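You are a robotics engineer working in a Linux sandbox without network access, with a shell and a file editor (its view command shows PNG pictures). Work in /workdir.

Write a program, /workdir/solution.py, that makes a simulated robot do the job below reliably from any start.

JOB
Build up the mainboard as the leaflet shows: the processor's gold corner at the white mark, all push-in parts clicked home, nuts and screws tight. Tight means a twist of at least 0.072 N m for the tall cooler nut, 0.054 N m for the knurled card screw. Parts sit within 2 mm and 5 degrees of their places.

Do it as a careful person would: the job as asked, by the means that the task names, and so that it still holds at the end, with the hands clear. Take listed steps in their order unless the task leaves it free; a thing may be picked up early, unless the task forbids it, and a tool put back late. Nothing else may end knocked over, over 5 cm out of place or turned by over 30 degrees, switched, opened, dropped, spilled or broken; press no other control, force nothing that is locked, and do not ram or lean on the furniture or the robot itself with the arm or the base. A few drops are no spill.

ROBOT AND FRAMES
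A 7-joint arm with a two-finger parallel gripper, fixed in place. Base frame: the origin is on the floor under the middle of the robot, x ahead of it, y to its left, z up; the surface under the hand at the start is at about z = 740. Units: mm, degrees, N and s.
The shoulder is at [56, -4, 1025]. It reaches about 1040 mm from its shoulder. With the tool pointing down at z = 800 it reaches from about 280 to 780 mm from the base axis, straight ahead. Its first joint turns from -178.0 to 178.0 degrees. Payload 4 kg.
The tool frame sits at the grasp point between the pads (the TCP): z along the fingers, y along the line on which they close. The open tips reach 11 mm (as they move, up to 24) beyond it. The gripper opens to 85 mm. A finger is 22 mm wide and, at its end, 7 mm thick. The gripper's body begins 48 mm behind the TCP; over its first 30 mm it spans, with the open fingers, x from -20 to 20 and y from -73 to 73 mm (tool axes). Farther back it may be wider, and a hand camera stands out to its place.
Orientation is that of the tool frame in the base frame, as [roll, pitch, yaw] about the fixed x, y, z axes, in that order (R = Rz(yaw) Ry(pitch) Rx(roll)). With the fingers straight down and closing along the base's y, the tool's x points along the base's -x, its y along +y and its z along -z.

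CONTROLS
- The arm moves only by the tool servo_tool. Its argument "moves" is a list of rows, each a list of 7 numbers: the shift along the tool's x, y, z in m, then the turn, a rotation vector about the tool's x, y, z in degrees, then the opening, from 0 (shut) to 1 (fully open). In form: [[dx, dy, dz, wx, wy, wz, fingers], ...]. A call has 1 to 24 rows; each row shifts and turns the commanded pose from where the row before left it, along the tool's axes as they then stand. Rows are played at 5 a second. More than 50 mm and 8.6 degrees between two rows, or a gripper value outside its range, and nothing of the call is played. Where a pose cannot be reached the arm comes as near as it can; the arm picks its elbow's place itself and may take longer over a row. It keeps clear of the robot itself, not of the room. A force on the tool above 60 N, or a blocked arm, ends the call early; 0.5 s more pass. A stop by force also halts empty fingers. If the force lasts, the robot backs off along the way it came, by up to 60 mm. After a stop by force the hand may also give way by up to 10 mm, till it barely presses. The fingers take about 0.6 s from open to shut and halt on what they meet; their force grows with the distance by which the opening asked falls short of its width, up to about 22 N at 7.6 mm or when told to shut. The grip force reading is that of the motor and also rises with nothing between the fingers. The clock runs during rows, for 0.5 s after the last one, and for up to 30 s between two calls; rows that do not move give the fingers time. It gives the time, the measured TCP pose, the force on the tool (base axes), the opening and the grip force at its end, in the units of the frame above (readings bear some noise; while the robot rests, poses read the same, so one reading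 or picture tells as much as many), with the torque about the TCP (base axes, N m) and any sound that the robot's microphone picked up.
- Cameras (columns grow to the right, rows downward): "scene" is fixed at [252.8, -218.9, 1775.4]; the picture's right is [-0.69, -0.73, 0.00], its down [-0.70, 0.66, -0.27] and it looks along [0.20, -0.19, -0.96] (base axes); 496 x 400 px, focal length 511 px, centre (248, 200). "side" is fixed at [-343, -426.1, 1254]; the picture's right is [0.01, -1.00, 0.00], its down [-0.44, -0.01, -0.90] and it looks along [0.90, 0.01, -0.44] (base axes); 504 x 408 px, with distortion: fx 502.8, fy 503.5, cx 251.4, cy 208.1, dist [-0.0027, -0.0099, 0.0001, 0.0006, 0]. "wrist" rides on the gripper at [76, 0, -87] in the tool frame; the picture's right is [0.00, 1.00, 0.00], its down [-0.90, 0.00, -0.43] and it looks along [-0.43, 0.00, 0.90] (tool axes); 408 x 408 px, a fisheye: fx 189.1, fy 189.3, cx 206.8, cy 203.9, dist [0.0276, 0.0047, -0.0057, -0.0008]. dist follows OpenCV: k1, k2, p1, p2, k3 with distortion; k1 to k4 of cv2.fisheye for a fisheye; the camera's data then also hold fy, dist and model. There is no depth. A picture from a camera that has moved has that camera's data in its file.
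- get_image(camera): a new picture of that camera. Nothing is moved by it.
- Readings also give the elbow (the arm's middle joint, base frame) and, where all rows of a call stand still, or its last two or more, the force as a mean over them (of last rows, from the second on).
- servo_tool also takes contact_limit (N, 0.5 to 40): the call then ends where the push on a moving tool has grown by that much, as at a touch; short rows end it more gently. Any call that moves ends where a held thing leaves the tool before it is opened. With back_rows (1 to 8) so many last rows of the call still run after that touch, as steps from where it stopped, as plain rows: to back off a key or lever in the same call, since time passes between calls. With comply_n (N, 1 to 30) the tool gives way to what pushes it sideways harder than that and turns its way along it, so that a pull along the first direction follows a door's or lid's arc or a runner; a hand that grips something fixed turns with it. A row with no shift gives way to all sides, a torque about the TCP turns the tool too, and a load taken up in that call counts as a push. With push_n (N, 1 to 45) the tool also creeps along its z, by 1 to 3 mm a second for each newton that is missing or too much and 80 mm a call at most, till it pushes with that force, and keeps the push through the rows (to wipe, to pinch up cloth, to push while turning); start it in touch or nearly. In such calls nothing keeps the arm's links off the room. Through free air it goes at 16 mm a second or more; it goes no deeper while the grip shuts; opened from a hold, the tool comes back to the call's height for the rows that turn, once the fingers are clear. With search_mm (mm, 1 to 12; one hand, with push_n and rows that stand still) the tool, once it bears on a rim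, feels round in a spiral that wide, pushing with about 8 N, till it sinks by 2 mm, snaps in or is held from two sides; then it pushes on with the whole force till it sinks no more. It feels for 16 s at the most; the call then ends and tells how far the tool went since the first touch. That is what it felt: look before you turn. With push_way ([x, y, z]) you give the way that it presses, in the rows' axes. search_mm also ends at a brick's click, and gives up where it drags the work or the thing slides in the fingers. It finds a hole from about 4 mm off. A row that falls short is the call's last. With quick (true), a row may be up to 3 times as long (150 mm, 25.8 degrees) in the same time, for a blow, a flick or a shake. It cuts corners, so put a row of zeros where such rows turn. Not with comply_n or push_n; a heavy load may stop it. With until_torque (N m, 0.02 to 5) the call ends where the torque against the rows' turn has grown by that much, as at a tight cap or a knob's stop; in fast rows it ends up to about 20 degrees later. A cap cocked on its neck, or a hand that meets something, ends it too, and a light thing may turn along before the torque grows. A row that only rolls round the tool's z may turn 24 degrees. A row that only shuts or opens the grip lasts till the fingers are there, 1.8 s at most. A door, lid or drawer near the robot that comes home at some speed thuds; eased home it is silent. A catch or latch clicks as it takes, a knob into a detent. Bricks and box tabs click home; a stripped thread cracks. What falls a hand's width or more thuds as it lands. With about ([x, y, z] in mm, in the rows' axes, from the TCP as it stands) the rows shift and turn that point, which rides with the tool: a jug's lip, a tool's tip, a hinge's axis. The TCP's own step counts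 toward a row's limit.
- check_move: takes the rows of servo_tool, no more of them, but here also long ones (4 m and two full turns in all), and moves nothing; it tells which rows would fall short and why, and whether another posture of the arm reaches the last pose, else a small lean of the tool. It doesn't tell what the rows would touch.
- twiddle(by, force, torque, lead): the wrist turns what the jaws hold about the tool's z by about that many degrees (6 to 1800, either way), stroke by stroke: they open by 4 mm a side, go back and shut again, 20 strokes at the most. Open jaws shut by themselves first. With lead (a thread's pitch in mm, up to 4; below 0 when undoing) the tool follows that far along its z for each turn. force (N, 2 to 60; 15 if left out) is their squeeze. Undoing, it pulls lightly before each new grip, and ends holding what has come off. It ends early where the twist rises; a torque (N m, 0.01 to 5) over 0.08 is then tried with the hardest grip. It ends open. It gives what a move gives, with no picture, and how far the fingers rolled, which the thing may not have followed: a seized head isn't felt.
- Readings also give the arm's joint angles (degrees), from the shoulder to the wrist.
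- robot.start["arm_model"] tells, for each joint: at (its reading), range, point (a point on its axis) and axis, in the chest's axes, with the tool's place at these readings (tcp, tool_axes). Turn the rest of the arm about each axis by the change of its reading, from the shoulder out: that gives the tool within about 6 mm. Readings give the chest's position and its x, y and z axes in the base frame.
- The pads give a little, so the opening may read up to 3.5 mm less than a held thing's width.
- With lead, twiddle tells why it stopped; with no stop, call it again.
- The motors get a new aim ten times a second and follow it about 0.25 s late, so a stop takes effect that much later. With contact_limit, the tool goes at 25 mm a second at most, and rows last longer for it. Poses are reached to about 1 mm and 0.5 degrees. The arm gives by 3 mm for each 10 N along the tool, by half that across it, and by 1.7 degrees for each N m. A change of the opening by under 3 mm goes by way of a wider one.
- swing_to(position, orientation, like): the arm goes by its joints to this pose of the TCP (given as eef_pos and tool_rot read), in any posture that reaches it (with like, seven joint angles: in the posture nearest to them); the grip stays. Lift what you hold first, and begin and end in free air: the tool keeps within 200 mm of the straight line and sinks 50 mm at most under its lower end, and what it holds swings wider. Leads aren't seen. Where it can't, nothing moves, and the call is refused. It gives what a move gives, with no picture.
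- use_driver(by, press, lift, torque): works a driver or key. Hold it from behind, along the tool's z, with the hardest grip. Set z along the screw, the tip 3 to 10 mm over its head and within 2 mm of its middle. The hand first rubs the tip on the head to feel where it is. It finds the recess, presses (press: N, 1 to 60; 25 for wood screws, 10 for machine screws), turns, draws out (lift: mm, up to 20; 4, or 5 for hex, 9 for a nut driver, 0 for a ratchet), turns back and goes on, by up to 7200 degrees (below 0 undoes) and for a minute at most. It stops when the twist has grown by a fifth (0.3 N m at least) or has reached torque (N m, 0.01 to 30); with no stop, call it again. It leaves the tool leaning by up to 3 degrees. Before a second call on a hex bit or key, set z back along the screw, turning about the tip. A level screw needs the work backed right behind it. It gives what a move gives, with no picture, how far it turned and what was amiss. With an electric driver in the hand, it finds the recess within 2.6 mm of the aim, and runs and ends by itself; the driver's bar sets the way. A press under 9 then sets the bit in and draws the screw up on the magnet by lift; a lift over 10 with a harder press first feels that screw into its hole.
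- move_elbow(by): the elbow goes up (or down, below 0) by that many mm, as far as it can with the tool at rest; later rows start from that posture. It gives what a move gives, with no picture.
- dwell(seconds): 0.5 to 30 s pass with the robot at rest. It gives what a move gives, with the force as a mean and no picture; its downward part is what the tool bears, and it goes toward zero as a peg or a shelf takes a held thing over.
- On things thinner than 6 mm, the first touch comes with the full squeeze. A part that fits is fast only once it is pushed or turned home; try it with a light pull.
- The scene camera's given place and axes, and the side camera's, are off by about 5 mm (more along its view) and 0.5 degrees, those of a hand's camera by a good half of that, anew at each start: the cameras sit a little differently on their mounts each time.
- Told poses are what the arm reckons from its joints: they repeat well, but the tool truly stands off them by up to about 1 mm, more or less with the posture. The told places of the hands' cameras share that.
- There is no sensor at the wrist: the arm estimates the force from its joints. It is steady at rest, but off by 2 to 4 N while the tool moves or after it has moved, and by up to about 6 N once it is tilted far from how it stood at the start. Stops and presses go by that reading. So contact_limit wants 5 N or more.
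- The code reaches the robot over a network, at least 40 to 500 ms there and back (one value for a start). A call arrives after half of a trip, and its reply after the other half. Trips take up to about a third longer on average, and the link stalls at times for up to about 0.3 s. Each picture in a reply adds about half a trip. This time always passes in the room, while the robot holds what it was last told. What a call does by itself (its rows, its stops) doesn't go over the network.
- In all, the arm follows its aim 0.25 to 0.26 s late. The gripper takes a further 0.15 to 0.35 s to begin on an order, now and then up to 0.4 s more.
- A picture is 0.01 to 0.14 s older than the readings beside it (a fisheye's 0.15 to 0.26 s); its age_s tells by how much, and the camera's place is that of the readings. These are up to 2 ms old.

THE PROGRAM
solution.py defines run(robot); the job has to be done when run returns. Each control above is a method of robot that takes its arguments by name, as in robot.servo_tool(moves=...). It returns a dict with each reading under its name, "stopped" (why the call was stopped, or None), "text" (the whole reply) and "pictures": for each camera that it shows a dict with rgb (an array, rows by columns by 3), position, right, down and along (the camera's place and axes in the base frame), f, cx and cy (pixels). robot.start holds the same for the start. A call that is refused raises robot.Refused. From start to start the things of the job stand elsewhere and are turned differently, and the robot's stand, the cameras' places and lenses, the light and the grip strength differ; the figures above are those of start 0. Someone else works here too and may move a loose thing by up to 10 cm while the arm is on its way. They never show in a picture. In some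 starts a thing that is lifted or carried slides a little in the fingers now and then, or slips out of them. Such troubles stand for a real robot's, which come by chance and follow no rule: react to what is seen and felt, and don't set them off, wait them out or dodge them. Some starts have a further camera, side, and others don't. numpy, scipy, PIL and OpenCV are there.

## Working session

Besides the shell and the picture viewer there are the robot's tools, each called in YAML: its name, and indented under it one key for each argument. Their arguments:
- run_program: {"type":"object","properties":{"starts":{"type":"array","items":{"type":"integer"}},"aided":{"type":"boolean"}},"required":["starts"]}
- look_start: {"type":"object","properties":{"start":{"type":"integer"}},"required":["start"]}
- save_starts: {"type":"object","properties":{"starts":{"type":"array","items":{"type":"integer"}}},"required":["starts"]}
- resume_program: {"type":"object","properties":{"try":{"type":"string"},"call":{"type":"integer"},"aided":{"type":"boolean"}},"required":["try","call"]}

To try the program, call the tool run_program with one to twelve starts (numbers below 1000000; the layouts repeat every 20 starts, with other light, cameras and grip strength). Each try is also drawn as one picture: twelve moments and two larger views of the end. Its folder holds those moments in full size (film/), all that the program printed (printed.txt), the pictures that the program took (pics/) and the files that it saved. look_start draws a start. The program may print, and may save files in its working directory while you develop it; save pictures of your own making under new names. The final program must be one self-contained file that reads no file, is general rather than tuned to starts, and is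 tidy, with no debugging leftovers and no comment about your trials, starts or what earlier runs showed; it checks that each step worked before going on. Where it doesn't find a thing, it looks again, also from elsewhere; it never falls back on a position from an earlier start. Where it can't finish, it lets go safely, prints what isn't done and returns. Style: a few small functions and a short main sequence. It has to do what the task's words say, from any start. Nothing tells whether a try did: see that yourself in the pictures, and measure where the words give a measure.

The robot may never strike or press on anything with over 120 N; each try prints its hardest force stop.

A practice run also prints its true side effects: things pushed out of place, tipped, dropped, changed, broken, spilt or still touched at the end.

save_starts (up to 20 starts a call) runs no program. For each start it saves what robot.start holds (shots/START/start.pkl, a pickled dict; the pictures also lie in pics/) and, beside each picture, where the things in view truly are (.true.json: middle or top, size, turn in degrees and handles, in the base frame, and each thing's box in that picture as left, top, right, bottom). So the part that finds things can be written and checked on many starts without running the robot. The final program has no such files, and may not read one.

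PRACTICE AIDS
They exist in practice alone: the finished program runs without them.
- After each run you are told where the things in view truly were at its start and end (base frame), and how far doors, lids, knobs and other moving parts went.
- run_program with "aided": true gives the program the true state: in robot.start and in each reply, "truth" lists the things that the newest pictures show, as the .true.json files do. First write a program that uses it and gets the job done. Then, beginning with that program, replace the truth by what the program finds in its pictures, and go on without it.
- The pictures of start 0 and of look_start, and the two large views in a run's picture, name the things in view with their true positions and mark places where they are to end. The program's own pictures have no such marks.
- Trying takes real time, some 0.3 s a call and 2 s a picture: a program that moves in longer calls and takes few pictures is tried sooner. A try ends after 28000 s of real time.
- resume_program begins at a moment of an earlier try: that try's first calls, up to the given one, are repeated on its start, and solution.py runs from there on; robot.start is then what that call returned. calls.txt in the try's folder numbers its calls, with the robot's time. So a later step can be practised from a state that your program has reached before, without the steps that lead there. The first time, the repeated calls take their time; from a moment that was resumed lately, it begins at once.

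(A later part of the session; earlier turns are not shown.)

```bash
cd /workdir; cat src/b_with_kinds.py src/g_plan.py
```

```text
# ---------------------------------------------------------------- how the things are held, and where they go

@dataclass(eq=False)
class Grasp:
    """The tool's pose in the part's frame, the width between the pads, and how much less it is liked than the best."""
    tool: np.ndarray
    width: float
    cost: float

    def like(self, other):
        return norm((self.tool - other.tool)[:3, 3]) < 12 and abs(self.tool[:3, 1] @ other.tool[:3, 1]) > 0.9


def pinches(top, width, bites, yaws=(0,), tilts=(0, 12, 24, 36, 48), side=(0, 0, 0), cost=0, shifts=(0,), centring=1):
    """Grasps whose pads reach `bites` deep past the point `top` or beside it, from above or from a side."""
    grasps = []
    for yaw, tilt, camera, bite, shift in itertools.product(yaws, {*tilts, *np.negative(tilts)}, (0, 180), bites, shifts):
        angle = np.radians(tilt)
        tips = pose((centring * 11 * np.cos(angle) * np.clip(tilt / 45, -1, 1), 0, bite - 11 * abs(np.sin(angle))), tilt * Y)
        tool = pose(top, side) @ spin(Z, yaw) @ pose(shift * X, 180 * Y) @ tips @ pose(-tip(width) * Z, camera * Z)
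        grasps.append(Grasp(tool, width, cost + abs(tilt) / 20 + bites.index(bite) * 0.7 + abs(shift) / 12))
    return grasps


def across(x, y0, y1, z0, z1, bites, cost=0, shifts=(0,), rolls=(0,)):
    """Grasps of a lying card by two edges or by something on it, from either face and also aslant."""
    grasps = []
    for (y, side), roll in itertools.product(((y1, -90), (y0, 90)), {*rolls, *np.negative(rolls)}):
        span, rise = (z1 - z0) * np.cos(np.radians(roll)), (z1 - z0) * abs(np.sin(np.radians(roll)))
        top = carry(pose((x, y, (z0 + z1) / 2), (side + roll) * X), -rise / 2 * Z)
        grasps += pinches(top, span, bites, (0,), (0, 20, 40, 60), (side + roll) * X, cost + abs(roll) / 3, shifts)
    return grasps


def lying(z, width, length):
    """Grasps of a lying rod that move it as it lies: across its thickest part, at `z`, or by its two ends."""
    bites, tilts = (width - 1.5, width - 3.5, width / 2 + 1.5), (0, 15, 30)
    grasps = (pinches((0, width / 2, z), width, bites, (90,), tilts, ON_FACE, 1, (0, -7, 7))
              + pinches((0, width / 2, length / 2), length, bites[1:], (0,), tilts, ON_FACE, 4, (0, -6, 6)))
    return [Grasp(spin(Z, roll) @ grasp.tool, grasp.width, grasp.cost + abs(roll) / 10) for roll in (0, -22.5, 22.5) for grasp in grasps]


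def edgewise(reach, thickness, bites):
    """Grasps of a flat part by its two faces, from any of four sides."""
    return [Grasp(spin(Z, yaw) @ grasp.tool, thickness, grasp.cost) for yaw in range(0, 360, 90)
            for grasp in pinches((reach, 0, thickness / 2), thickness, bites, (90,), (0, 25), (0, 90, 0), 2)]


def any_side(shape):
    """Grasps of a block whichever side is up; those over an edge serve to tip it onto the next side."""
    grasps = []
    for turn in CUBE_TURNS:
        frame, (length, width, height) = pose(shape.middle[0]) @ turn, abs(turn[:3, :3].T @ shape.half[0]) * 2
        bite = min(min(length, height) * 1.41 - 12.5, 14)
        if width < 78 and bite > 0:
            grasps.append(Grasp(frame @ pose((length / 2, 0, height / 2), 225 * Y) @ pose((bite - tip(width)) * Z), width, 4))
        if width < 78 and turn[2, 2] < 0.5:
            grasps += [Grasp(frame @ grasp.tool, width, grasp.cost + 3)
                       for grasp in pinches((0, 0, height / 2), width, (np.clip(height - 4, 3, 12),), tilts=(0, 20))]
    return grasps


def contact(shape, tips):
    """How pads whose ends are at this pose meet a shape: the width, its middle, the lesser overlap, and the contacts' offset."""
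    points = carry(inv(tips), shape.cloud)
    points = points[(abs(points[:, 0]) < 11) & (points[:, 2] < 0) & (points[:, 2] > -37)]
    if len(points) < 2:
        return 0, 0, 0, 0
    low, high = points[:, 1].min(), points[:, 1].max()
    sides = points[points[:, 1] < low + 0.4], points[points[:, 1] > high - 0.4]
    overlap = min(np.minimum(-side[:, 2], 12 - abs(side[:, 0])).max() for side in sides)
    offset = np.maximum(sides[0].min(0) - sides[1].max(0), sides[1].min(0) - sides[0].max(0)).clip(0)
    return high - low, (low + high) / 2, overlap, norm(offset[::2])


def improvised(shape, down, count):
    """Random grasps between two opposite sides of a shape, from about the direction `down`."""
    for solid in rng.choice(len(shape.rod), count, p=unit(np.sqrt(shape.half.prod(1))) ** 2):
        axis = np.eye(3)[rng.integers(3)]
        spot = rng.uniform(-1.5, 1.5, 3).clip(-1, 1) * (1 - axis)
        if shape.rod[solid] and not axis[2]:
            axis, spot = carry(spin(Z, rng.uniform(0, 360)), X), spot * Z
        askew, tilt = rng.normal(0, 8, 3) * rng.integers(2), rng.normal(0, 25) * rng.integers(2)
        axis, tips = carry(pose(turn=askew), axis * rng.choice((-1, 1))), pose(shape.middle[solid] + spot * shape.half[solid])
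        if abs(axis @ down) > 0.85:
            continue
        side = unit(np.cross(axis, down))
        tips[:3, :3] = np.c_[side, axis, np.cross(side, axis)]
        tips = tips @ spin(Y, tilt) @ pose((rng.uniform(-9, 9), 0, rng.exponential(4)))
        width, middle, overlap, offset = contact(shape, tips)
        if overlap > 2.2 and offset < 0.3 * width and width < OPEN - 6:
            lever = norm(np.cross(shape.centre - tips[:3, 3], down))
            cost = 20 / overlap + 15 * offset / width + lever / 12 + abs(tilt) / 25 + norm(askew) / 8
            yield Grasp(tips @ pose((0, middle, -tip(width))), width, cost)


@dataclass
class Kind:
    """What is known about one kind of thing.

    seats: its places on the board, as x, y, z, yaw. repeat: the turn after which it looks the same. depths: the heights
    over its seat at which it is still clear of it, and at which it has surely entered. stances: how it may lie, the usual
    way first; a thin part is never put down in the last of them. homes: its places on the tray or rack. click: the push that latches it. middle: the x at which a finger
    presses on it. twist: the torque that makes it tight."""
    name: str
    shape: Shape
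    grasps: list = ()
    seats: list = ()
    repeat: float = 360
    depths: tuple = (0, 0)
    stances: tuple = ((0, 0, 0),)
    homes: tuple = ('', ())
    click: float = 0
    middle: float = 0
    twist: float = 0

    def __post_init__(self):
        """Grasps that put the part right in front of the camera are liked less."""
        self.thin = 0.5 < self.shape.half[0].min() < 2
        crowding = [max(self.shape.depth(carry(grasp.tool, [CAMERA])).max() + 45, 0) for grasp in self.grasps]
        self.grasps = [Grasp(grasp.tool, grasp.width, grasp.cost + close / 6) for grasp, close in zip(self.grasps, crowding)]


CUBE_TURNS = [pose(turn=turn) for turn in sorted(Rotation.create_group('O').as_rotvec(degrees=True), key=norm)]
ROUND, QUARTERS = tuple(np.arange(0, 180, 22.5)), (0, 90)
SIDES = (0, 0, 0), (90, 0, 0), (-90, 0, 0), (180, 0, 0), (0, -90, 0), (0, 90, 0)
UPRIGHT, ON_BACK, ON_FACE, ON_HEAD, ON_END = SIDES[:5]
SLANTS, STEEP = (0, 12, 24), (0, 15, 30, 45, 60)
BRACKET_GRASPS = across(6, -3, 15, 9.5, 73.5, (14, 8), 4) + pinches((10, 6, 73.5), 18, (6,), cost=8)
FURNITURE = [Kind('tray', TRAY), Kind('rack', FULL_RACK, repeat=180), Kind('stand', STAND)]
PARTS = [
    Kind('processor', PROCESSOR,
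         pinches((0, 0, 4.8), 30.5, (2.6,), QUARTERS, (0,)) + pinches((0, 0, 1.6), 37.5, (4,), QUARTERS, (0,), cost=3)
         + pinches((0, 0, 0), 37.5, (4.4, 3), QUARTERS, (0,), ON_HEAD) + edgewise(18.75, 4.8, (10,)),
         [(*SOCKET, 16.2, 0)], 360, (3, 1.9), (UPRIGHT, ON_HEAD, ON_BACK), ('tray', [(45, 37.5, 21)])),
    Kind('beeper', BEEPER,
         pinches((0, 0, 14.5), 12, (7, 5), ROUND) + pinches((0, 0, 14.5), 12, (14,), ROUND, (45,), centring=-0.28) + lying(7, 12, 14.5)
         + pinches((0, 0, 0), 12, (14,), ROUND, (45,), ON_HEAD, centring=-0.28) + pinches((0, 0, 0), 12, (7,), ROUND, (0,), ON_HEAD),
         [(-48, -104, 12.6, 0)], 22.5, (5, 3), (UPRIGHT, ON_BACK, ON_HEAD), click=10),
    Kind('coin cell', CELL,
         pinches((0, 0, 3.2), 20, (3.8, 2.9), ROUND, (0,)) + pinches((0, 0, 0), 20, (3.8, 2.9), ROUND, (0,), ON_HEAD) + edgewise(10, 3.2, (5,)),
         [(-98, -104, 15.2, 0)], 22.5, (3, 1.5), (UPRIGHT, ON_HEAD, ON_BACK), ('tray', [(-35, 45, 21)]), click=10),
    Kind('regulator sink', REGULATOR_SINK, pinches((0, 0, 22), 14, (13, 9), shifts=(0, -18, 18)) + any_side(REGULATOR_SINK),
         [(52, 80, 12.8, 0)], 180, (3.5, 2), SIDES[:4], click=12),
    Kind('chipset sink', CHIPSET_SINK,
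         pinches((0, 0, 16.5), 35, (11, 7), QUARTERS, (0, 12, 24, 36, 48, 60), shifts=(0, -12, 12)) + any_side(CHIPSET_SINK),
         [(-76, -62, 13.2, 0)], 180, (4, 2.2), SIDES, click=12),
    Kind('memory card', MEMORY,
         pinches((0, 0, 30), 3.6, (14, 11), shifts=(0, -31, 31)) + pinches((0, 0, 30), 3.6, (8,), cost=5, shifts=(0, -31, 31))
         + pinches((0, 0, 0), 1.4, (8,), side=ON_HEAD, cost=3) + across(0, -0.7, 0.7, 0, 30, (2.2, 1.2, 0.2), 3, (0, 20), SLANTS),
         [(45, y, 12, 0) for y in (-42, -62, -82)], 360, (13, 5.3), (ON_BACK, ON_FACE, UPRIGHT),
         ('rack', [(0, y, 8) for y in (-32, 0, 32)]), click=24),
    Kind('processor sink', PROCESSOR_SINK, pinches((0, 0, 30), 52, (18, 12)) + any_side(PROCESSOR_SINK),
         [(*SOCKET, 21.2, 0)], 180, (10, 4), SIDES[:4]),
    Kind('nut', NUT,
         pinches((0, 0, 37.9), 15.7, (8.5, 6), ROUND) + pinches((0, 0, 37.9), 15.7, (18,), ROUND, (45,), centring=-0.1) + lying(31, 15.7, 37.9)
         + pinches((0, 0, 0), 10, (10,), ROUND, (0, 45), ON_HEAD, 1),
         [(x, y, 26, 0) for x, y in STUDS], 22.5, (8, 6.5), (UPRIGHT, ON_BACK, ON_HEAD),
         ('tray', [(x, -40.5, 4) for x in (-55, -10)]), twist=0.072),
    Kind('fan', FAN, pinches((0, 0, 14), 50, (9, 6), QUARTERS) + any_side(FAN),
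         [(*SOCKET, 51.2, 0)], 90, (4, 2), SIDES, click=12),
    Kind('network card', NETWORK_CARD,
         pinches((-55, 0, 64.5), 1.6, (12, 8), tilts=STEEP, shifts=(0, -20, 15, 30)) + BRACKET_GRASPS
         + pinches((-87.5, 0, 45), 1.6, (12,), side=ON_END, cost=4) + across(-34, -0.8, 0.8, 10, 64.5, (6, 2.8), 0, (0, 20, -48), SLANTS)
         + across(-59, -0.8, 0.8, 0, 64.5, (6, 3), 1, rolls=SLANTS) + across(-13, 0.8, 13, 29.3, 45.4, (10,), 1),
         [(-108.6, 126.5, 11.5, 90)], 360, (10, 6), ((90, -2.3, 0), (-88.6, -16, 0), UPRIGHT), click=24, middle=-59),
    Kind('graphics card', GRAPHICS_CARD,
         pinches((-95, 5.6, 64.5), 12.8, (16, 12.5, 10), tilts=STEEP, shifts=(0, -20)) + BRACKET_GRASPS
         + pinches((-68, 0, 64.5), 1.6, (12, 8), tilts=STEEP, cost=5, shifts=(0, 23, 43))
         + across(-75, -0.8, 0.8, 0, 64.5, (6, 3), 0, (0, 18, -22, -45), SLANTS)
         + across(-33, -0.8, 0.8, 10, 64.5, (6, 3), 3, (0, 18, -110), SLANTS) + across(-95, 0.8, 12, 23, 61, (9,), 0, (0, -20, -40)),
         [(-47.8, 126.5, 11.5, 90)], 360, (10, 6), ((90, -1.3, 0), (-90, -1.8, 0), UPRIGHT), click=24, middle=-89),
    Kind('screw', SCREW,
         pinches((0, 0, 22), 12.8, (10, 7), ROUND) + pinches((0, 0, 22), 12.8, (17.5,), ROUND, (45,), centring=-0.24) + lying(16, 12.8, 22)
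         + pinches((0, 0, 22), 12.8, (10,), ROUND, (3,), cost=2)
         + pinches((0, 0, 10), 12.8, (11,), ROUND, (45,), ON_HEAD, centring=0.3) + pinches((0, 0, 10), 12.8, (9,), ROUND, (0,), ON_HEAD),
         [(x, y, 78, 0) for x, y in SCREW_HOLES], 22.5, (7, 6), (UPRIGHT, ON_BACK, ON_HEAD),
         ('tray', [(x, 3.5, 6.5) for x in (-55, -10)]), twist=0.054)]
PART = {kind.name: kind for kind in PARTS}


# ---------------------------------------------------------------- choosing grasps

@dataclass
class Access:
    """How the hand gets at a part that rests at `frame`.

    It comes along `way`, opened to `opening`, and leaves with the part through the tool poses `out` and then upward."""
    frame: np.ndarray
    grasp: Grasp
    tool: np.ndarray
    opening: float
    way: np.ndarray
    cost: float
    blockers: list
    seat: bool
    out: tuple = ()


class Planner:
    """Finds grasps that suit both where a part is and where it is to go.

    Loose parts count as blockers that can be moved only if `waiting` is given: the parts that wait for this one to make way."""

    def __init__(self, world, part, seat=None, waiting=None):
        self.world, self.part, self.kind = world, part, part.kind
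        self.goals = [seat @ spin(Z, turn) for turn in np.arange(0, 360, part.kind.repeat) if seat is not None]
        self.obstacles, self.shunned = Obstacles(world.others(part)), [part, *waiting] if waiting else []
        self.movable = np.array([waiting is not None and thing not in waiting and thing.state not in ('', 'seated')
                                 for thing in self.obstacles.owner])
        touching = self.obstacles.gaps(part, enough=2)
        self.leeway = np.where(touching > -3, touching - 1, -np.inf)

    def rising(self, thing):
        return self.obstacles.gaps(thing, 150 * Z, 6)

    def access(self, frame, grasp, budget=np.inf, seat=False, trapped=False):
        """The best access with this grasp, if there is one that costs less than the budget."""
        arm, part, best = self.world.arm, self.part.at(frame), None
        if frame[2, :3] @ grasp.tool[:3, 2] > 0.35:
            return None
        tool, strain = arm.eased(frame @ grasp.tool, 0 if seat else 7)
        closed = Thing('hand', hand(round(grasp.width)), tool)
        if strain >= budget or self.obstacles.gaps(closed, enough=1)[~self.movable].min() < -0.3:
            return None
        hit = self.rising(part) < (np.minimum(self.leeway, 0) - 0.5 if frame is self.part.pose else 0.5)
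        leaving = self.obstacles.gaps(closed, enough=6) if trapped else self.rising(closed)
        length = 35 if arm.posture(pose(35 * Z) @ tool)[1] < 3 else 20
        ways = [tool[:3, 2] * length] + [-length * Z] * int(-0.999 < tool[2, 2] < -0.5)
        for way, play in itertools.product(ways, (6, 3, 1.7)):
            opening = min(grasp.width + 2 * play, OPEN)
            opened = Thing('hand', hand(round(opening)), tool)
            ends = sum(arm.posture(pose(shift) @ tool)[1] for shift in (-way, 20 * Z))
            cost = strain + ends / 6 + (6 / play - 1) + (way is not ways[0]) * 0.3
            if cost >= budget or Obstacles([part]).room(opened, -way, 2) < 1:
                continue
            gaps = np.min([leaving, self.obstacles.gaps(opened, -way, 6), self.rising(opened.at(pose(-way) @ tool))], axis=0)
            blocked = self.movable & (hit | (gaps < 1))
            blockers, room = list(dict.fromkeys(self.obstacles.owner[blocked])), gaps[~blocked].min()
            cost += 2 / (max(room, 0) + 0.5) + 12 * len(blockers)
            if room > -0.3 and cost < budget:
                best, budget = Access(frame, grasp, tool, opening, way, cost, blockers, seat), cost
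        return best

    def best(self, pairs, budget=np.inf, most=np.inf, seat=False):
        """Of pairs of a pose and (cost, grasp), the cheapest access and its whole cost."""
        found = None
        for frame, (cost, grasp) in pairs:
            access = cost < budget and self.access(frame, grasp, min(budget - cost, most), seat)
            if access:
                found, budget = access, cost + access.cost
        return found, budget

    def escape(self, pick):
        """Grows a random tree of moves till one lets the part rise; gives the tool poses that lead there."""
        closed = Thing('hand', hand(round(pick.grasp.width)), pick.tool)
        limits = [(self.part, self.leeway), (closed, self.obstacles.gaps(closed, enough=2) - 0.5)]

        def free(frame, way):
            change = frame @ inv(pick.frame)
            return self.world.arm.posture(change @ pick.tool)[1] < 4 and all(
                (self.obstacles.gaps(thing.at(change @ thing.pose), way, 2) >= limit).all() for thing, limit in limits)

        marks, middle = self.part.shape.marks, pose(self.part.shape.centre)
        paths, places = [[pick.frame]], [carry(pick.frame, marks)]
        for _ in range(900):
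            aim = nudged(pick.frame @ middle, rng.normal((0, 0, 20), (40, 40, 20)), rng.normal(0, 15, 3)) @ inv(middle)
            distances = norm(np.array(places) - carry(aim, marks), axis=2).max(1)
            path = paths[distances.argmin()]
            steps = between(path[-1], aim, int(distances.min() / 2) + 2)[1:16]
            steps = list(itertools.takewhile(lambda frame: free(frame, 0 * Z), steps))
            if steps:
                paths.append(path + steps[-1:])
                places.append(carry(steps[-1], marks))
                if free(steps[-1], 150 * Z):
                    return [frame @ inv(pick.frame) @ pick.tool for frame in paths[-1][1:]]
        return None

    def picks(self, costs=None):
        """The accesses to the part where it lies, the best first, given what each grasp costs."""
        part, picks, budget = self.part, [], np.inf
        costs = {grasp: grasp.cost for grasp in self.kind.grasps} if costs is None else costs
        trapped = (self.rising(part) < np.minimum(self.leeway, 0) - 0.5)[~self.movable].any()
        for grasp in sorted(costs, key=costs.get):
            pick = costs[grasp] < budget and self.access(part.pose, grasp, budget - costs[grasp], trapped=trapped)
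            if pick:
                pick.cost += 2.5 * sum(grasp.like(other) for other in part.missed)
                picks.append(pick)
                budget = min(budget, costs[grasp] + pick.cost + 6)
        picks.sort(key=lambda pick: costs[pick.grasp] + pick.cost)
        if not trapped:
            return picks
        for pick in picks[:8]:
            pick.out = self.escape(pick)
            if pick.out:
                return [pick]
        return []

    def makeshift(self):
        """The best access with any grasp, usual or improvised, if there is one."""
        grasps = [*self.kind.grasps, *improvised(self.part.shape, -self.part.pose[2, :3], 12000)]
        picks = self.picks({grasp: grasp.cost for grasp in grasps})
        return picks[0] if picks else None

    def touches(self, spot, yaws):
        """The accesses, best first, with which the tips of the shut fingers come to just over a spot on the part."""
        grasps = [Grasp(inv(self.part.pose) @ spot @ grasp.tool, 0, grasp.cost) for grasp in pinches(0 * Z, 0, (-3,), yaws)]
        found = filter(None, (self.access(self.part.pose, grasp) for grasp in grasps))
        return sorted(found, key=lambda touch: touch.cost + touch.grasp.cost)

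    def way_out(self):
        """A touch on the part's upper face, and shifts that draw the part from there to where it can be grasped, or has more room."""
        part, table, ways = self.part, self.world.table, []
        spot = max((part.pose @ turn for turn in CUBE_TURNS), key=lambda frame: frame[2, 2])
        spot[:3, 3] = part.centre() + (99 - cast([part], part.centre() + 99 * Z, -Z[None])[0][0]) * Z
        touches = self.touches(spot, range(0, 180, 15)) if np.isfinite(spot[2, 3]) else []

        def inland(shift):
            return min(*(carry(inv(table.pose), part.centre() + shift) - table.shape.low[0])[:2], 40)

        for touch in touches[:1] + [touches[n] for n in rng.permutation(len(touches))[:7]]:
            fingers, paths = Thing('hand', hand(0), pose(-3 * Z) @ touch.tool), [[0 * Z]]
            for _ in range(300):
                path, way = paths[rng.integers(len(paths))], spot[:3, :2] @ rng.normal(0, 15, 2)
                if inland(path[-1] + way) >= inland(0) and all(
                        (self.obstacles.gaps(thing.at(pose(path[-1] * axes) @ thing.pose), way * axes, 2) >= limit).all()
                        for thing, axes, limit in ((part, 1, self.leeway), (fingers, X + Y, 0.3))):
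                    paths.append([*path, path[-1] + way])
            for path in sorted(paths, key=len):
                if min(norm(end - path[-1]) for end in [0 * Z] + [shifts[-1] for _, shifts in ways]) > 12:
                    ways.append((touch, path))
                    if any(self.access(pose(path[-1]) @ part.pose, grasp, 5) for grasp in part.kind.grasps):
                        return ways[-1]
        above = Obstacles(self.world.others(part, table))
        return max(ways, key=lambda way: above.gaps(part.at(pose(way[1][-1]) @ part.pose)).sum(), default=None)

    def rests(self, count):
        """Places to put the part down: on the table, with an edge over the table's rim, or in the tray's wide holes."""
        world, kind, shape = self.world, self.kind, self.part.shape
        left, front = world.table.shape.low[0, :2]
        if kind.name == 'screw':
            yield from ((world.furniture['tray'].pose @ pose((x, y, 10), turn * Z), False)
                        for x, y, _ in PART['nut'].homes[1] for turn in range(0, 360, 20))
        for _ in range(count):
            turn = kind.stances[rng.integers(len(kind.stances) - kind.thin)]
            drop = 4.5 * (kind.name == 'screw' and self.part.pose[2, 2] < -0.7)
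            roll = spin(Z, 22.5 * rng.integers(16) * shape.rod.all())
            frame, place = resting(shape, turn, drop) @ roll, rng.uniform((left, front), (500, 200))
            at_rim = kind.thin and rng.random() < 0.8
            if at_rim:
                frame = spin(Z, 90 * rng.integers(4) - yaw_of(frame)) @ frame
                edges = carry(frame, shape.corners[0])[:, 1]
                frame[:2, 3] = place[0], front - min(15, np.ptp(edges) / 3) - edges.min()
            else:
                frame = spin(Z, rng.uniform(0, 360)) @ frame
                frame[:2, 3] += np.maximum(place, np.add((left, front), 30 + shape.radius)) - carry(frame, shape.centre)[:2]
            spots = carry(frame, shape.hull)
            if spots[:, 0].min() > left + 5 and abs(spots[:, 0]).min() > 160:
                yield world.table.pose @ frame, at_rim

    def steep(self, grasp):
        return grasp.tool[2, 2] < (-0.998 if self.kind.twist else -0.6)

    def seating(self, firsts):
        """The best access to the seat with one of these grasps."""
        return self.best(((goal, first) for first in firsts if self.steep(first[1]) for goal in self.goals), seat=True)[0]

    @cached_property
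    def hands(self):
        grasps = self.kind.grasps
        return np.array([carry(grasp.tool, hand(round(grasp.width)).hull) for grasp in grasps]), np.array([grasp.tool[:3] for grasp in grasps])

    def usable(self, stance, level, at_rim):
        """The grasps that keep the hand off the table, or could take a thin part by its faces over the table's rim."""
        hulls, tools = self.hands
        clear = (hulls @ stance[2, :3]).min(1) + stance[2, 3] > level - 0.3
        return list(itertools.compress(self.kind.grasps, clear | at_rim & (abs(tools[:, :, 1] @ stance[2, :3]) > 0.9)))

    @cached_property
    def outlook(self):
        """For each grasp its cost, with that of the changes of grasp that lead from it to the seat."""
        kind, shape = self.kind, self.part.shape
        changes = {grasp: 0 for grasp in filter(self.steep, kind.grasps)
                   if not self.goals or any(self.access(goal, grasp, 20, True) for goal in self.goals)}
        groups = [self.usable(resting(shape, turn, 0) @ spin(Z, roll), 0, kind.thin)
                  for turn in kind.stances[:len(kind.stances) - kind.thin] for roll in np.arange(0, 360, 22.5 if shape.rod.all() else 360)]
        for count in range(1, 5):
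            changes = {grasp: count for group in groups if any(grasp in changes for grasp in group) for grasp in group} | changes
        return {grasp: grasp.cost + 12 * changes.get(grasp, 5) for grasp in kind.grasps}

    def best_rest(self, firsts):
        """A rest that one of the first grasps reaches, and from which the part is best taken on."""
        part, level, found, budget = self.part, self.world.level, None, np.inf
        above = Obstacles([thing for thing in self.world.others(part) if thing is not self.world.table])
        for rest, at_rim in self.rests(1500):
            room = above.room(part.at(rest), enough=50) if rest[2, 3] < level + 8 or not self.kind.twist else 50
            distances = [norm(carry(rest, part.shape.centre) - thing.centre()) for thing in (part, *self.shunned)]
            cost = distances[0] / 150 + (50 - room) / 20 + sum(max(200 - distance, 0) for distance in distances[1:]) / 20
            if room > 8 and cost < budget:
                lasts = sorted(((self.outlook[grasp], grasp) for grasp in self.usable(rest, level, at_rim)), key=lambda last: last[0])[:60]
                put, more = self.best(((rest, first) for first in firsts), budget - cost - lasts[0][0], 10) if lasts else (None, 0)
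                if put:
                    last, rest_cost = self.best(((rest, last) for last in lasts), budget - cost - more, 8)
                    if last:
                        found, budget = put, cost + more + rest_cost
        return found

    def destination(self, firsts):
        """An access with one of the first grasps to where the part goes next: the seat if possible, or else a rest."""
        return self.seating(firsts) or self.best_rest(firsts)

    def plan(self):
        """An access where the part is and one with the same grasp where it goes next, if there are any."""
        def firsts():
            return [(grasp.cost + pick.cost, grasp) for grasp, pick in picks.items()]

        picks = {pick.grasp: pick for pick in self.picks()}
        put = self.seating(firsts())
        if picks and not put:
            picks = {pick.grasp: pick for pick in [*self.picks(self.outlook)[:24], *list(picks.values())[:8]]}
            put = self.destination(firsts())
        return put and picks[put.grasp], put


def clearing(world):
    """A tool pose that has the held part, as it hangs, just over the freest place in the middle of the table."""
    arm, (part, in_hand) = world.arm, world.arm.held
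    obstacles, (left, front) = Obstacles(world.others(part, world.table)), world.table.shape.low[0, :2]

    def cost(tool):
        room = min(obstacles.room(thing, enough=90) for thing in world.carried(tool))
        return arm.posture(tool)[1] + max(norm(tool[:2, 3]) - 600, 0) / 30 + 100 / max(room, 0.1)

    spots = carry(world.table.pose, rng.uniform((left + 60, front + 60, 0), (450, 150, 0), (400, 3)))
    tools = [nudged(arm.tcp, (spot - carry(arm.tcp @ in_hand, part.shape.centre)) * (X + Y), rng.normal(0, 60) * Z) for spot in spots]
    lowest = min(carry(thing.pose, thing.shape.hull)[:, 2].min() for thing in world.carried(arm.tcp))
    return min((pose((world.level + 15 - lowest) * Z) @ tool for tool in tools), key=cost)


def shut_in(world, part, seat):
    """The loose parts that would be much harder to grasp with this one in its seat."""
    def hardship():
        return np.array([min((pick.grasp.cost + pick.cost for pick in Planner(world, other, waiting=()).picks()), default=99) for other in near])

    near = [other for other in world.parts if other.state == 'loose' and other is not part
            and Obstacles([part.at(seat)]).room(other, enough=70) < 70]
    before, now = hardship(), (part.pose, part.state)
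    part.pose, part.state = seat, 'seated'
    after, (part.pose, part.state) = hardship(), now
    return list(itertools.compress(near, after > before + 3))
```

```bash
cd /workdir; cat src/f_find.py; cat src/b_shapes.py | sed -n 1,140p | grep -n -i -A12 "NETWORK\|def bracket\|BRACKET" | head -70
```

```text
# ---------------------------------------------------------------- finding the things

SEARCH_ORDER = [('graphics card',), ('network card',), ('processor sink',), ('fan',), ('regulator sink',), ('chipset sink',),
                ('memory card',), ('processor',), ('nut', 'screw', 'beeper', 'coin cell')]
SURE, DOUBTFUL = 0.06, 0.025
DOTS = {'beeper': (14.5, 2.5, 15), 'fan': (14, 7.6, 65)}


def resting(shape, turn, level):
    """The shape turned that way, with its lowest point at that level."""
    return pose((level - carry(pose(turn=turn), shape.hull)[:, 2].min()) * Z, turn)


def homes(world, kind):
    name, places = kind.homes
    return [world.furniture[name].pose @ pose(place) for place in places]


def send_home(world):
    """Puts the untouched parts onto their places on the tray and the rack."""
    for kind in PARTS:
        for part, home in zip([part for part in world.parts if part.kind is kind], homes(world, kind)):
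            if part.state == 'home':
                part.pose = home


def refit(thing, views, others, reaches):
    """Fits a thing that rests on something; a flat one stays flat."""
    tilt = 4 if 'card' in thing.name or abs(thing.pose[2, 2]) < 0.999 else 0.3
    return fit(thing, views, others, (3, 3, 3 if thing.kind.seats else 0.1, tilt, tilt, 4), reaches)


def turned_over(shape, frame, freely):
    """The pose itself and those that fill about the same space: turned about the thing's z or, if freely, about any axis."""
    middle, half, bottom = pose(shape.middle[0]), shape.half[0], shape.corners[0]
    frames = [frame @ middle @ turn @ inv(middle) for turn in CUBE_TURNS
              if (freely or turn[2, 2] > 0.9) and np.allclose(abs(turn[:3, :3]) @ half, half, 0.6)]
    return [pose((carry(frame, bottom).min(0) - carry(other, bottom).min(0)) * Z) @ other for other in frames]


def variants(kind, frame, others, askew):
    """The ways in which a thing could lie about where a pose has it."""
    shape = kind.shape
    if not shape.rod.all():
        return turned_over(shape, frame, bool(kind.seats))
    centre = carry(frame, shape.centre)
    grounds = centre[2] + 500 - cast(others, centre + 500 * Z, unit(np.array([X, Y, -X, -Y]) * 6 - 500 * Z))[0]
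    stances = [spin(Z, yaw) @ resting(shape, turn, ground) for ground in {grounds.min().round(), grounds.max().round()}
               for turn in kind.stances for yaw in range(0, 360, 90 if turn is ON_BACK else 360)]
    aslant = [frame, frame @ pose(2 * shape.centre, ON_HEAD)] if askew else []
    return aslant + [pose((centre - carry(stance, shape.centre)) * (X + Y)) @ stance for stance in stances]


def candidates(world, kind, finder, others, askew):
    """The poses of a thing that suit the colours best, at a few places."""
    shape, table, small = kind.shape, world.table, kind.shape.rod.all()
    spots = carry(table.pose, rng.uniform((*table.shape.low[0, :2], 2), (520, 350, 45), (100000, 3)))
    stride, tilt = 2 + shape.radius / 6, 20 * askew
    rise = 30 if askew else 12 * bool(kind.seats)
    freedom = np.array([stride, stride, rise / 4, tilt, tilt, np.degrees(stride / shape.radius)])
    guesses = finder.guesses(spots, [resting(shape, turn, world.level) for turn in kind.stances], rise)
    places = finder.climb(guesses, freedom, 10 + tilt // 2, 15 if small else 4)
    poses = np.array([variant for place in places for variant in variants(kind, place, others, askew)])
    for share in np.linspace(0, 1, 8):
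        poses = finder.improved(poses, freedom * ((1, 1, 0.3 * askew, 0.5, 0.5, 2) if small else 0.4), share)
    return list(finder.distinct(poses, 60 if small else 16, 5 if small else 16))


def colours_at(points, normals, views, others, reach):
    """For each view near enough to show details, the colours at groups of points and how squarely it sees each group."""
    for view in views:
        rays = view.eye - points[:, 0]
        shown = norm(rays, axis=1) < np.minimum(view.render(others)[0][view.index(points[:, 0])] + 3, reach)
        yield sample(view.image, view.project(points)), shown * np.maximum((unit(rays) * normals).sum(1) - 0.35, 0)


def dot_votes(frame, radius, contrast, views, others):
    """How many more of the views show a light dot of that radius in the middle of a dark face than show a plain face."""
    rings = [carry(spin(Z, angle), (share * radius, 0, 0)) for share in (0.28, 0.72, 1.52) for angle in range(0, 360, 30)]
    votes = 0
    for colours, weight in colours_at(carry(frame, [rings]), frame[:3, 2], views, others, 350):
        grey = colours[0].mean(1)
        votes += (weight[0] > 0.1) * np.sign(grey[:24].max() - np.median(grey[24:]) - contrast)
    return votes


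def gold_lead(frame, views, others):
    """From -1 to 1, how much yellower the processor's gold corner looks than the yellowest of the other three."""
    spots = [[carry(spin(Z, angle), (x, y, 4.8)) for x in (-13, -11.5) for y in (-13, -11.5)] for angle in range(0, 360, 90)]
    yellow = sum(weight * (colours @ (1, 0, -1) / (colours.sum(2) + 60)).mean(1)
                 for colours, weight in colours_at(carry(frame, spots), frame[:3, 2], views, others, 350))
    return (yellow[0] - yellow[1:].max()) / (np.ptp(yellow) + 0.01)


def fin_score(sink, views, others):
    """From -1 to 1, whether a heat sink is striped just where its fins should be: over its base, one after another along x."""
    points, normals = sink.shape.skin()[:2]
    inner = (abs(points - sink.shape.middle[0]) < sink.shape.half[0] - 2.5 + 2.6 * abs(normals)).all(1)
    points, normals = points[inner], normals[inner]
    ribbed, gain, total = (points[:, 2] > 6) & (normals[:, 0] == 0), 0, 1e-9
    crosses = carry(sink.pose, points[:, None] + 1.55 * np.array([0 * X, X, Y, Z, -X, -Y, -Z]))
    for colours, weight in colours_at(crosses, normals @ sink.pose[:3, :3].T, views, others, 260):
        grey = colours.sum(2)
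        stripes = abs(2 * grey[:, :1] - grey[:, 1:4] - grey[:, 4:]) / (4 * grey.mean(1, keepdims=True) + 60) * (normals == 0)
        gain += weight @ (ribbed * (2 * stripes[:, 0] - 0.05) - stripes.max(1))
        total += weight @ (stripes.max(1) + 0.025)
    return gain / total


def telltales(thing, views, others):
    """From 0 to 1, whether the details that tell a thing's sides apart are seen where they belong."""
    if thing.name in DOTS:
        height, radius, contrast = DOTS[thing.name]
        top, bottom = (dot_votes(thing.pose @ end, radius, contrast, views, others) for end in (pose(height * Z), pose(turn=ON_HEAD)))
        return 1 if top > 0 else 0.4 if top == 0 and bottom <= 0 else 0.15
    if thing.name == 'processor':
        return np.exp(gold_lead(thing.pose, views, others) - 0.7)
    return np.exp(fin_score(thing, views, others) - 0.5) if 'sink' in thing.name else 1


def plausible(thing, views, others, obstacles):
    """From 0 to 1, whether the thing could rest as it is and shows the right side."""
    room = obstacles.room(thing, enough=10)
    loose = room / min(thing.shape.radius / 4, 6 if room > 0 else 3.5)
    twin = any(other.kind is thing.kind and norm(other.centre() - thing.centre()) < 6 for other in others)
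    return (1 - 0.3 * (thing.pose[2, 2] < 0.9)) / (1 + loose ** 2) * telltales(thing, views, others) * (1 - 0.99 * twin)


def likely(part, point):
    """From 0 to 1: a lost part is seldom far from where it was lost, or, if small, where it has been sought in vain."""
    if part.state != 'lost' or not part.sought:
        return 1
    return 0.6 ** (max(part.tries(point) - 2, 0) * (part.shape.radius < 30)) / (1 + (norm((part.sought[0] - point)[:2]) / 250) ** 2)


def placings(world, things, views, others):
    """Things of one kind in many poses, each marked for how well it suits colours and edges and could rest there."""
    kind, known = things[0].kind, [thing.pose for thing in things if thing.pose is not None]
    finder, obstacles = Finder(kind.shape, views, others), Obstacles(others)
    at_home = [home for home in homes(world, kind) if all(norm((home - other.pose)[:3, 3]) > 5 for other in others)]
    askew, small = 'card' in kind.name or any(thing.state == 'lost' for thing in things), kind.shape.rod.all()

    def placed(frame):
        tried = things[0].at(frame)
        tried.views = sorted(views, key=lambda view: norm(view.eye - tried.centre()) + 500 * (not view.shows(tried.centre())))[:4]
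        match = refit(tried, tried.views, others, (3, 1.5) if small else (8, 4, 2, 1.5))
        tried.pose = unrolled(kind.shape, tried.pose)
        (gain,), (cover,) = finder.rate(tried.pose[None])
        odds = plausible(tried, views, others, obstacles) * likely(things[0], tried.centre())
        for home in at_home:
            if norm((tried.pose - home)[:3, 3] * (1, 1, 0.5)) < 3 and tried.pose[2, 2] > 0.99:
                odds, tried.pose[2, 3] = 1.5, home[2, 3]
        tried.mark = match ** 2 * odds * max(gain + 0.8 * cover, 0.01 * cover) / kind.shape.skin()[3]
        return tried

    found = [placed(frame) for frame in at_home + known + candidates(world, kind, finder, others, askew)]
    if not small:
        found += map(placed, turned_over(kind.shape, max(found, key=lambda tried: tried.mark).pose, bool(kind.seats)))
    for rank in (3, 2, 1, 0, 0) * 4 * int(askew and not small):
        near = sorted(found, key=lambda tried: -tried.mark)[rank % len(found)].pose
        found.append(placed(finder.shaken(near[None], np.array([4, 4, 4, 8, 8, 5]))[0, 1 + len(found) % 2]))
    if kind.seats and kind.shape.radius > 35:
        best = max(found, key=lambda tried: tried.mark)
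        sunk = -obstacles.room(best)
        found += [placed(best.pose @ pose(slide * X)) for slide in (-31, -15.6, 15.6, 31)]
        found += map(placed, turned_over(kind.shape, pose(sunk * Z) @ best.pose, True) if sunk > 2.5 else [])
    return found


def search(world, things, views):
    """Shares the best poses out among things that look alike, no two at one place."""
    others, found = world.others(*things), []
    for name in dict.fromkeys(thing.name for thing in things):
        found += placings(world, [thing for thing in things if thing.name == name], views, others)
    found.sort(key=lambda tried: -tried.mark)
    marks, best = np.zeros((len(things), len(found))), {}
    for tried in reversed(found):
        place = next(n for n, first in enumerate(found) if norm(first.centre() - tried.centre()) < 14 + 0.3 * tried.shape.radius)
        for n in np.flatnonzero([thing.kind is tried.kind for thing in things]):
            marks[n, place], best[n, place] = np.sqrt(tried.mark * tried.shape.skin()[3]) + 1, tried
    for n, place in zip(*linear_sum_assignment(marks, maximize=True)):
        tried = best.get((n, place), things[n])
        things[n].pose, things[n].views, things[n].mark = tried.pose, tried.views, tried.mark


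def make_sure(world, group, views):
    """Looks closely at each of these things and searches again while any is in doubt; gives the views with the new ones."""
    seen = []
    for _ in range(4):
        unseen = [part for part in group if part.kind.seats and all(norm(part.centre() - point) > 30 for point in seen)]
        doubtful = group if unseen else [part for part in group if part.mark < SURE]
        for part in sorted(unseen, key=lambda part: world.bearing(part.centre())):
            views, seen = views + world.look_closely(part), [*seen, part.centre()]
        if doubtful:
            search(world, doubtful, views)
    return views


def find_furniture(world, views):
    rack = world.furniture['rack']
    for thing in list(world.furniture.values()) * 2:
        search(world, [thing], views)
    rack.shape, rack.pose = RACK, rack.pose @ spin(Z, 180 * (rack.pose[:3, 0] @ world.board.pose[:3, 0] < 0))
    send_home(world)


def take_stock(world, views, wanted=SEARCH_ORDER):
    """Finds those of the wanted parts that lie loose."""
    groups = [[part for part in world.parts if part.name in names and part.state in ('loose', 'lost')] for names in wanted]
    for group in filter(None, groups):
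        search(world, group, views)
    for group in groups:
        views = make_sure(world, group, views)


def tidy_up(views):
    for view in views:
        view.forget()


def look_round(world):
    """Finds the board, the table and all things on it."""
    views = [find_board(world), *survey(world)]
    calibrate(world, views[1:11])
    measure_table(world, views[:11])
    world.gain = white_balance(views[:11], [world.board, world.table])
    for view in views:
        view.correct(world.mount, world.gain)
    find_furniture(world, views)
    take_stock(world, views)
    world.first_views, world.first_places = views[1:], [part.at(part.pose) for part in world.parts]
    tidy_up(views + [view for part in world.parts for view in part.views])


def look_for_changes(world, lost):
    """Takes the first pictures of the work place again, and notes what is new in them other than by known moves."""
    moved, views = [], []
    for old, part in zip(world.first_places, world.parts):
        moved += [old] if part is lost else [old, part] if gap_between(part.shape, old.pose, part.pose) > 2 else []
    for earlier in world.first_views:
        world.travel(earlier.hand.pose)
        views.append(world.snap())
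        views[-1].compare(earlier, world.others(lost), moved)
    return views


def find_again(world, part):
    """Looks for a part where it last was, then wherever the work place has changed, and at last anywhere."""
    point, part.state, world.arm.opening = part.centre(), 'lost', OPEN
    enough = np.clip(0.5 * part.mark, DOUBTFUL / 2, SURE) if part.views and part.tries(point) < 2 else SURE
    part.sought += (point,)
    views = world.look_closely(part)
    for thing in world.furniture.values():
        if norm(thing.centre() - point) < thing.shape.radius:
            refit(thing, views, world.others(thing), (8, 4, 2, 1.5))
    send_home(world)
    search(world, [part], views)
    if part.mark < enough or norm(part.centre() - point) > 20:
        views += look_for_changes(world, part)
        search(world, [part], views)
        views = make_sure(world, [part], views)
        if part.mark < DOUBTFUL / 2:
            for view in views:
                view.news[:] = 0
            take_stock(world, views, [names for names in SEARCH_ORDER if part.name in names])
    part.state = 'loose'
    tidy_up(views)


def bed_down(world, part):
    """Lets a part sink and tip a little from where it was seen, till it rests on what is under it."""
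    part.pose, centre, slack = unrolled(part.shape, part.pose), part.centre(), 4 if part.shape.radius < 30 else 1.2
    size, eye = int(part.shape.radius + 2), centre + 3000 * Z
    rays = unit(np.c_[np.mgrid[-size:size + 1, -size:size + 1].reshape(2, -1).T, np.full((2 * size + 1) ** 2, -3000)])
    ground = np.float32(3000 + cast(world.others(part), eye, rays)[0] * rays[:, 2]).reshape(2 * size + 1, -1)
    ground = cv2.erode(ground, np.ones((3, 3), np.uint8))
    seen, best = carry(part.pose, part.shape.cloud) - centre, np.zeros(3)
    for scatter in np.geomspace(8, 0.2, 6) * (slack > 2):
        turns = best + np.r_[[0 * Z], rng.normal(0, scatter, (60, 3)) * (X + Y)]
        points = seen @ Rotation.from_rotvec(-turns, degrees=True).as_matrix()
        rises = ground[tuple(np.int32(points[..., :2] + size + 0.5).T)].T - points[..., 2]
        rises = np.where(rises < slack + 2, rises, world.level - centre[2] - points[..., 2]).max(1)
        pick = (rises + 0.01 * norm(turns, axis=1) + 99 * (norm(points - seen, axis=2).max(1) > slack)).argmin()
        best, rise = turns[pick], rises[pick]
    if -slack < rise < 0.75 * slack:
        part.pose = pose(centre + rise * Z, best) @ pose(-centre) @ part.pose


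def confirm(world, part, views):
    """Fits the part, or what it stands on, anew with these pictures; tells whether they show it there."""
    fitted = world.furniture[part.kind.homes[0]] if part.state == 'home' else part
    before, every = fitted.pose, [*views, *fitted.views]
    refit(fitted, every[:len(views) + 2], world.others(fitted), (2.5, 1.5) if fitted.views else (8, 4, 2, 1.5))
    send_home(world)
    others = world.others(part)
    match = fit(part.at(part.pose), views, others, (1, 1, 0.3, 0.3, 0.3, 0.5), (1.5,))
    if part.name in ('processor', 'chipset sink') and fitted is part:
        part.pose = max(turned_over(part.shape, part.pose, False), key=lambda frame: telltales(part.at(frame), every, others))
    if match < (0.17 if fitted is part else 0.1) or telltales(part, every, others) < 0.35:
        fitted.pose = before
        return False
    fitted.views = fitted.views or views
    return True
99:BRACKET = (box('chrome', 0, 1, -3, 15, 9.5, 73.5), box('metal', 1, 19.3, -3, 15, 72.5, 73.5),
100-           rod('wood', 11, 6, 5.8, 73.5, 73.55))
101:NETWORK_CARD = Shape(box('green', -87.5, 0, -0.8, 0.8, 10, 64.5), box('gold', -69, -49, -0.8, 0.8, 0, 5.2),
102:                     box('green', -69, -49, -0.8, 0.8, 5.2, 10), *BRACKET, box('metal', -20, 0, 0.8, 13, 29.3, 45.4),
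103-                     box('black', -44, -34, 0.8, 6.5, 28, 47.5), box('black', -66, -50, 0.8, 2, 28, 44.7), step=2)
104-GRAPHICS_CARD = Shape(box('red', -147.5, 0, -0.8, 0.8, 10, 64.5), box('gold', -131.5, -46.5, -0.8, 0.8, 0, 5.2),
105:                      box('red', -131.5, -46.5, -0.8, 0.8, 5.2, 10), *BRACKET,
106-                      box('black', -147.5, -82, 0.8, 12, 23, 61), box('blue', -14, 0, 0.8, 11.5, 24.7, 54), step=2)
107-
108-CAMERA, OPEN = np.array([76, 0, -87]), 85
109-PADS = Shape(*[box('black', -10.8, 10.8, s * 42.6, s * 49.7, -26.4, 10.8) for s in (-1, 1)], step=1)
110-
111-
112-def tip(width):
113-    """How far the finger tips reach beyond the TCP at an opening."""
114-    return np.sqrt(57.5 ** 2 - (width / 2 - 5.7) ** 2) - 33
115-
116-
117-@lru_cache
```

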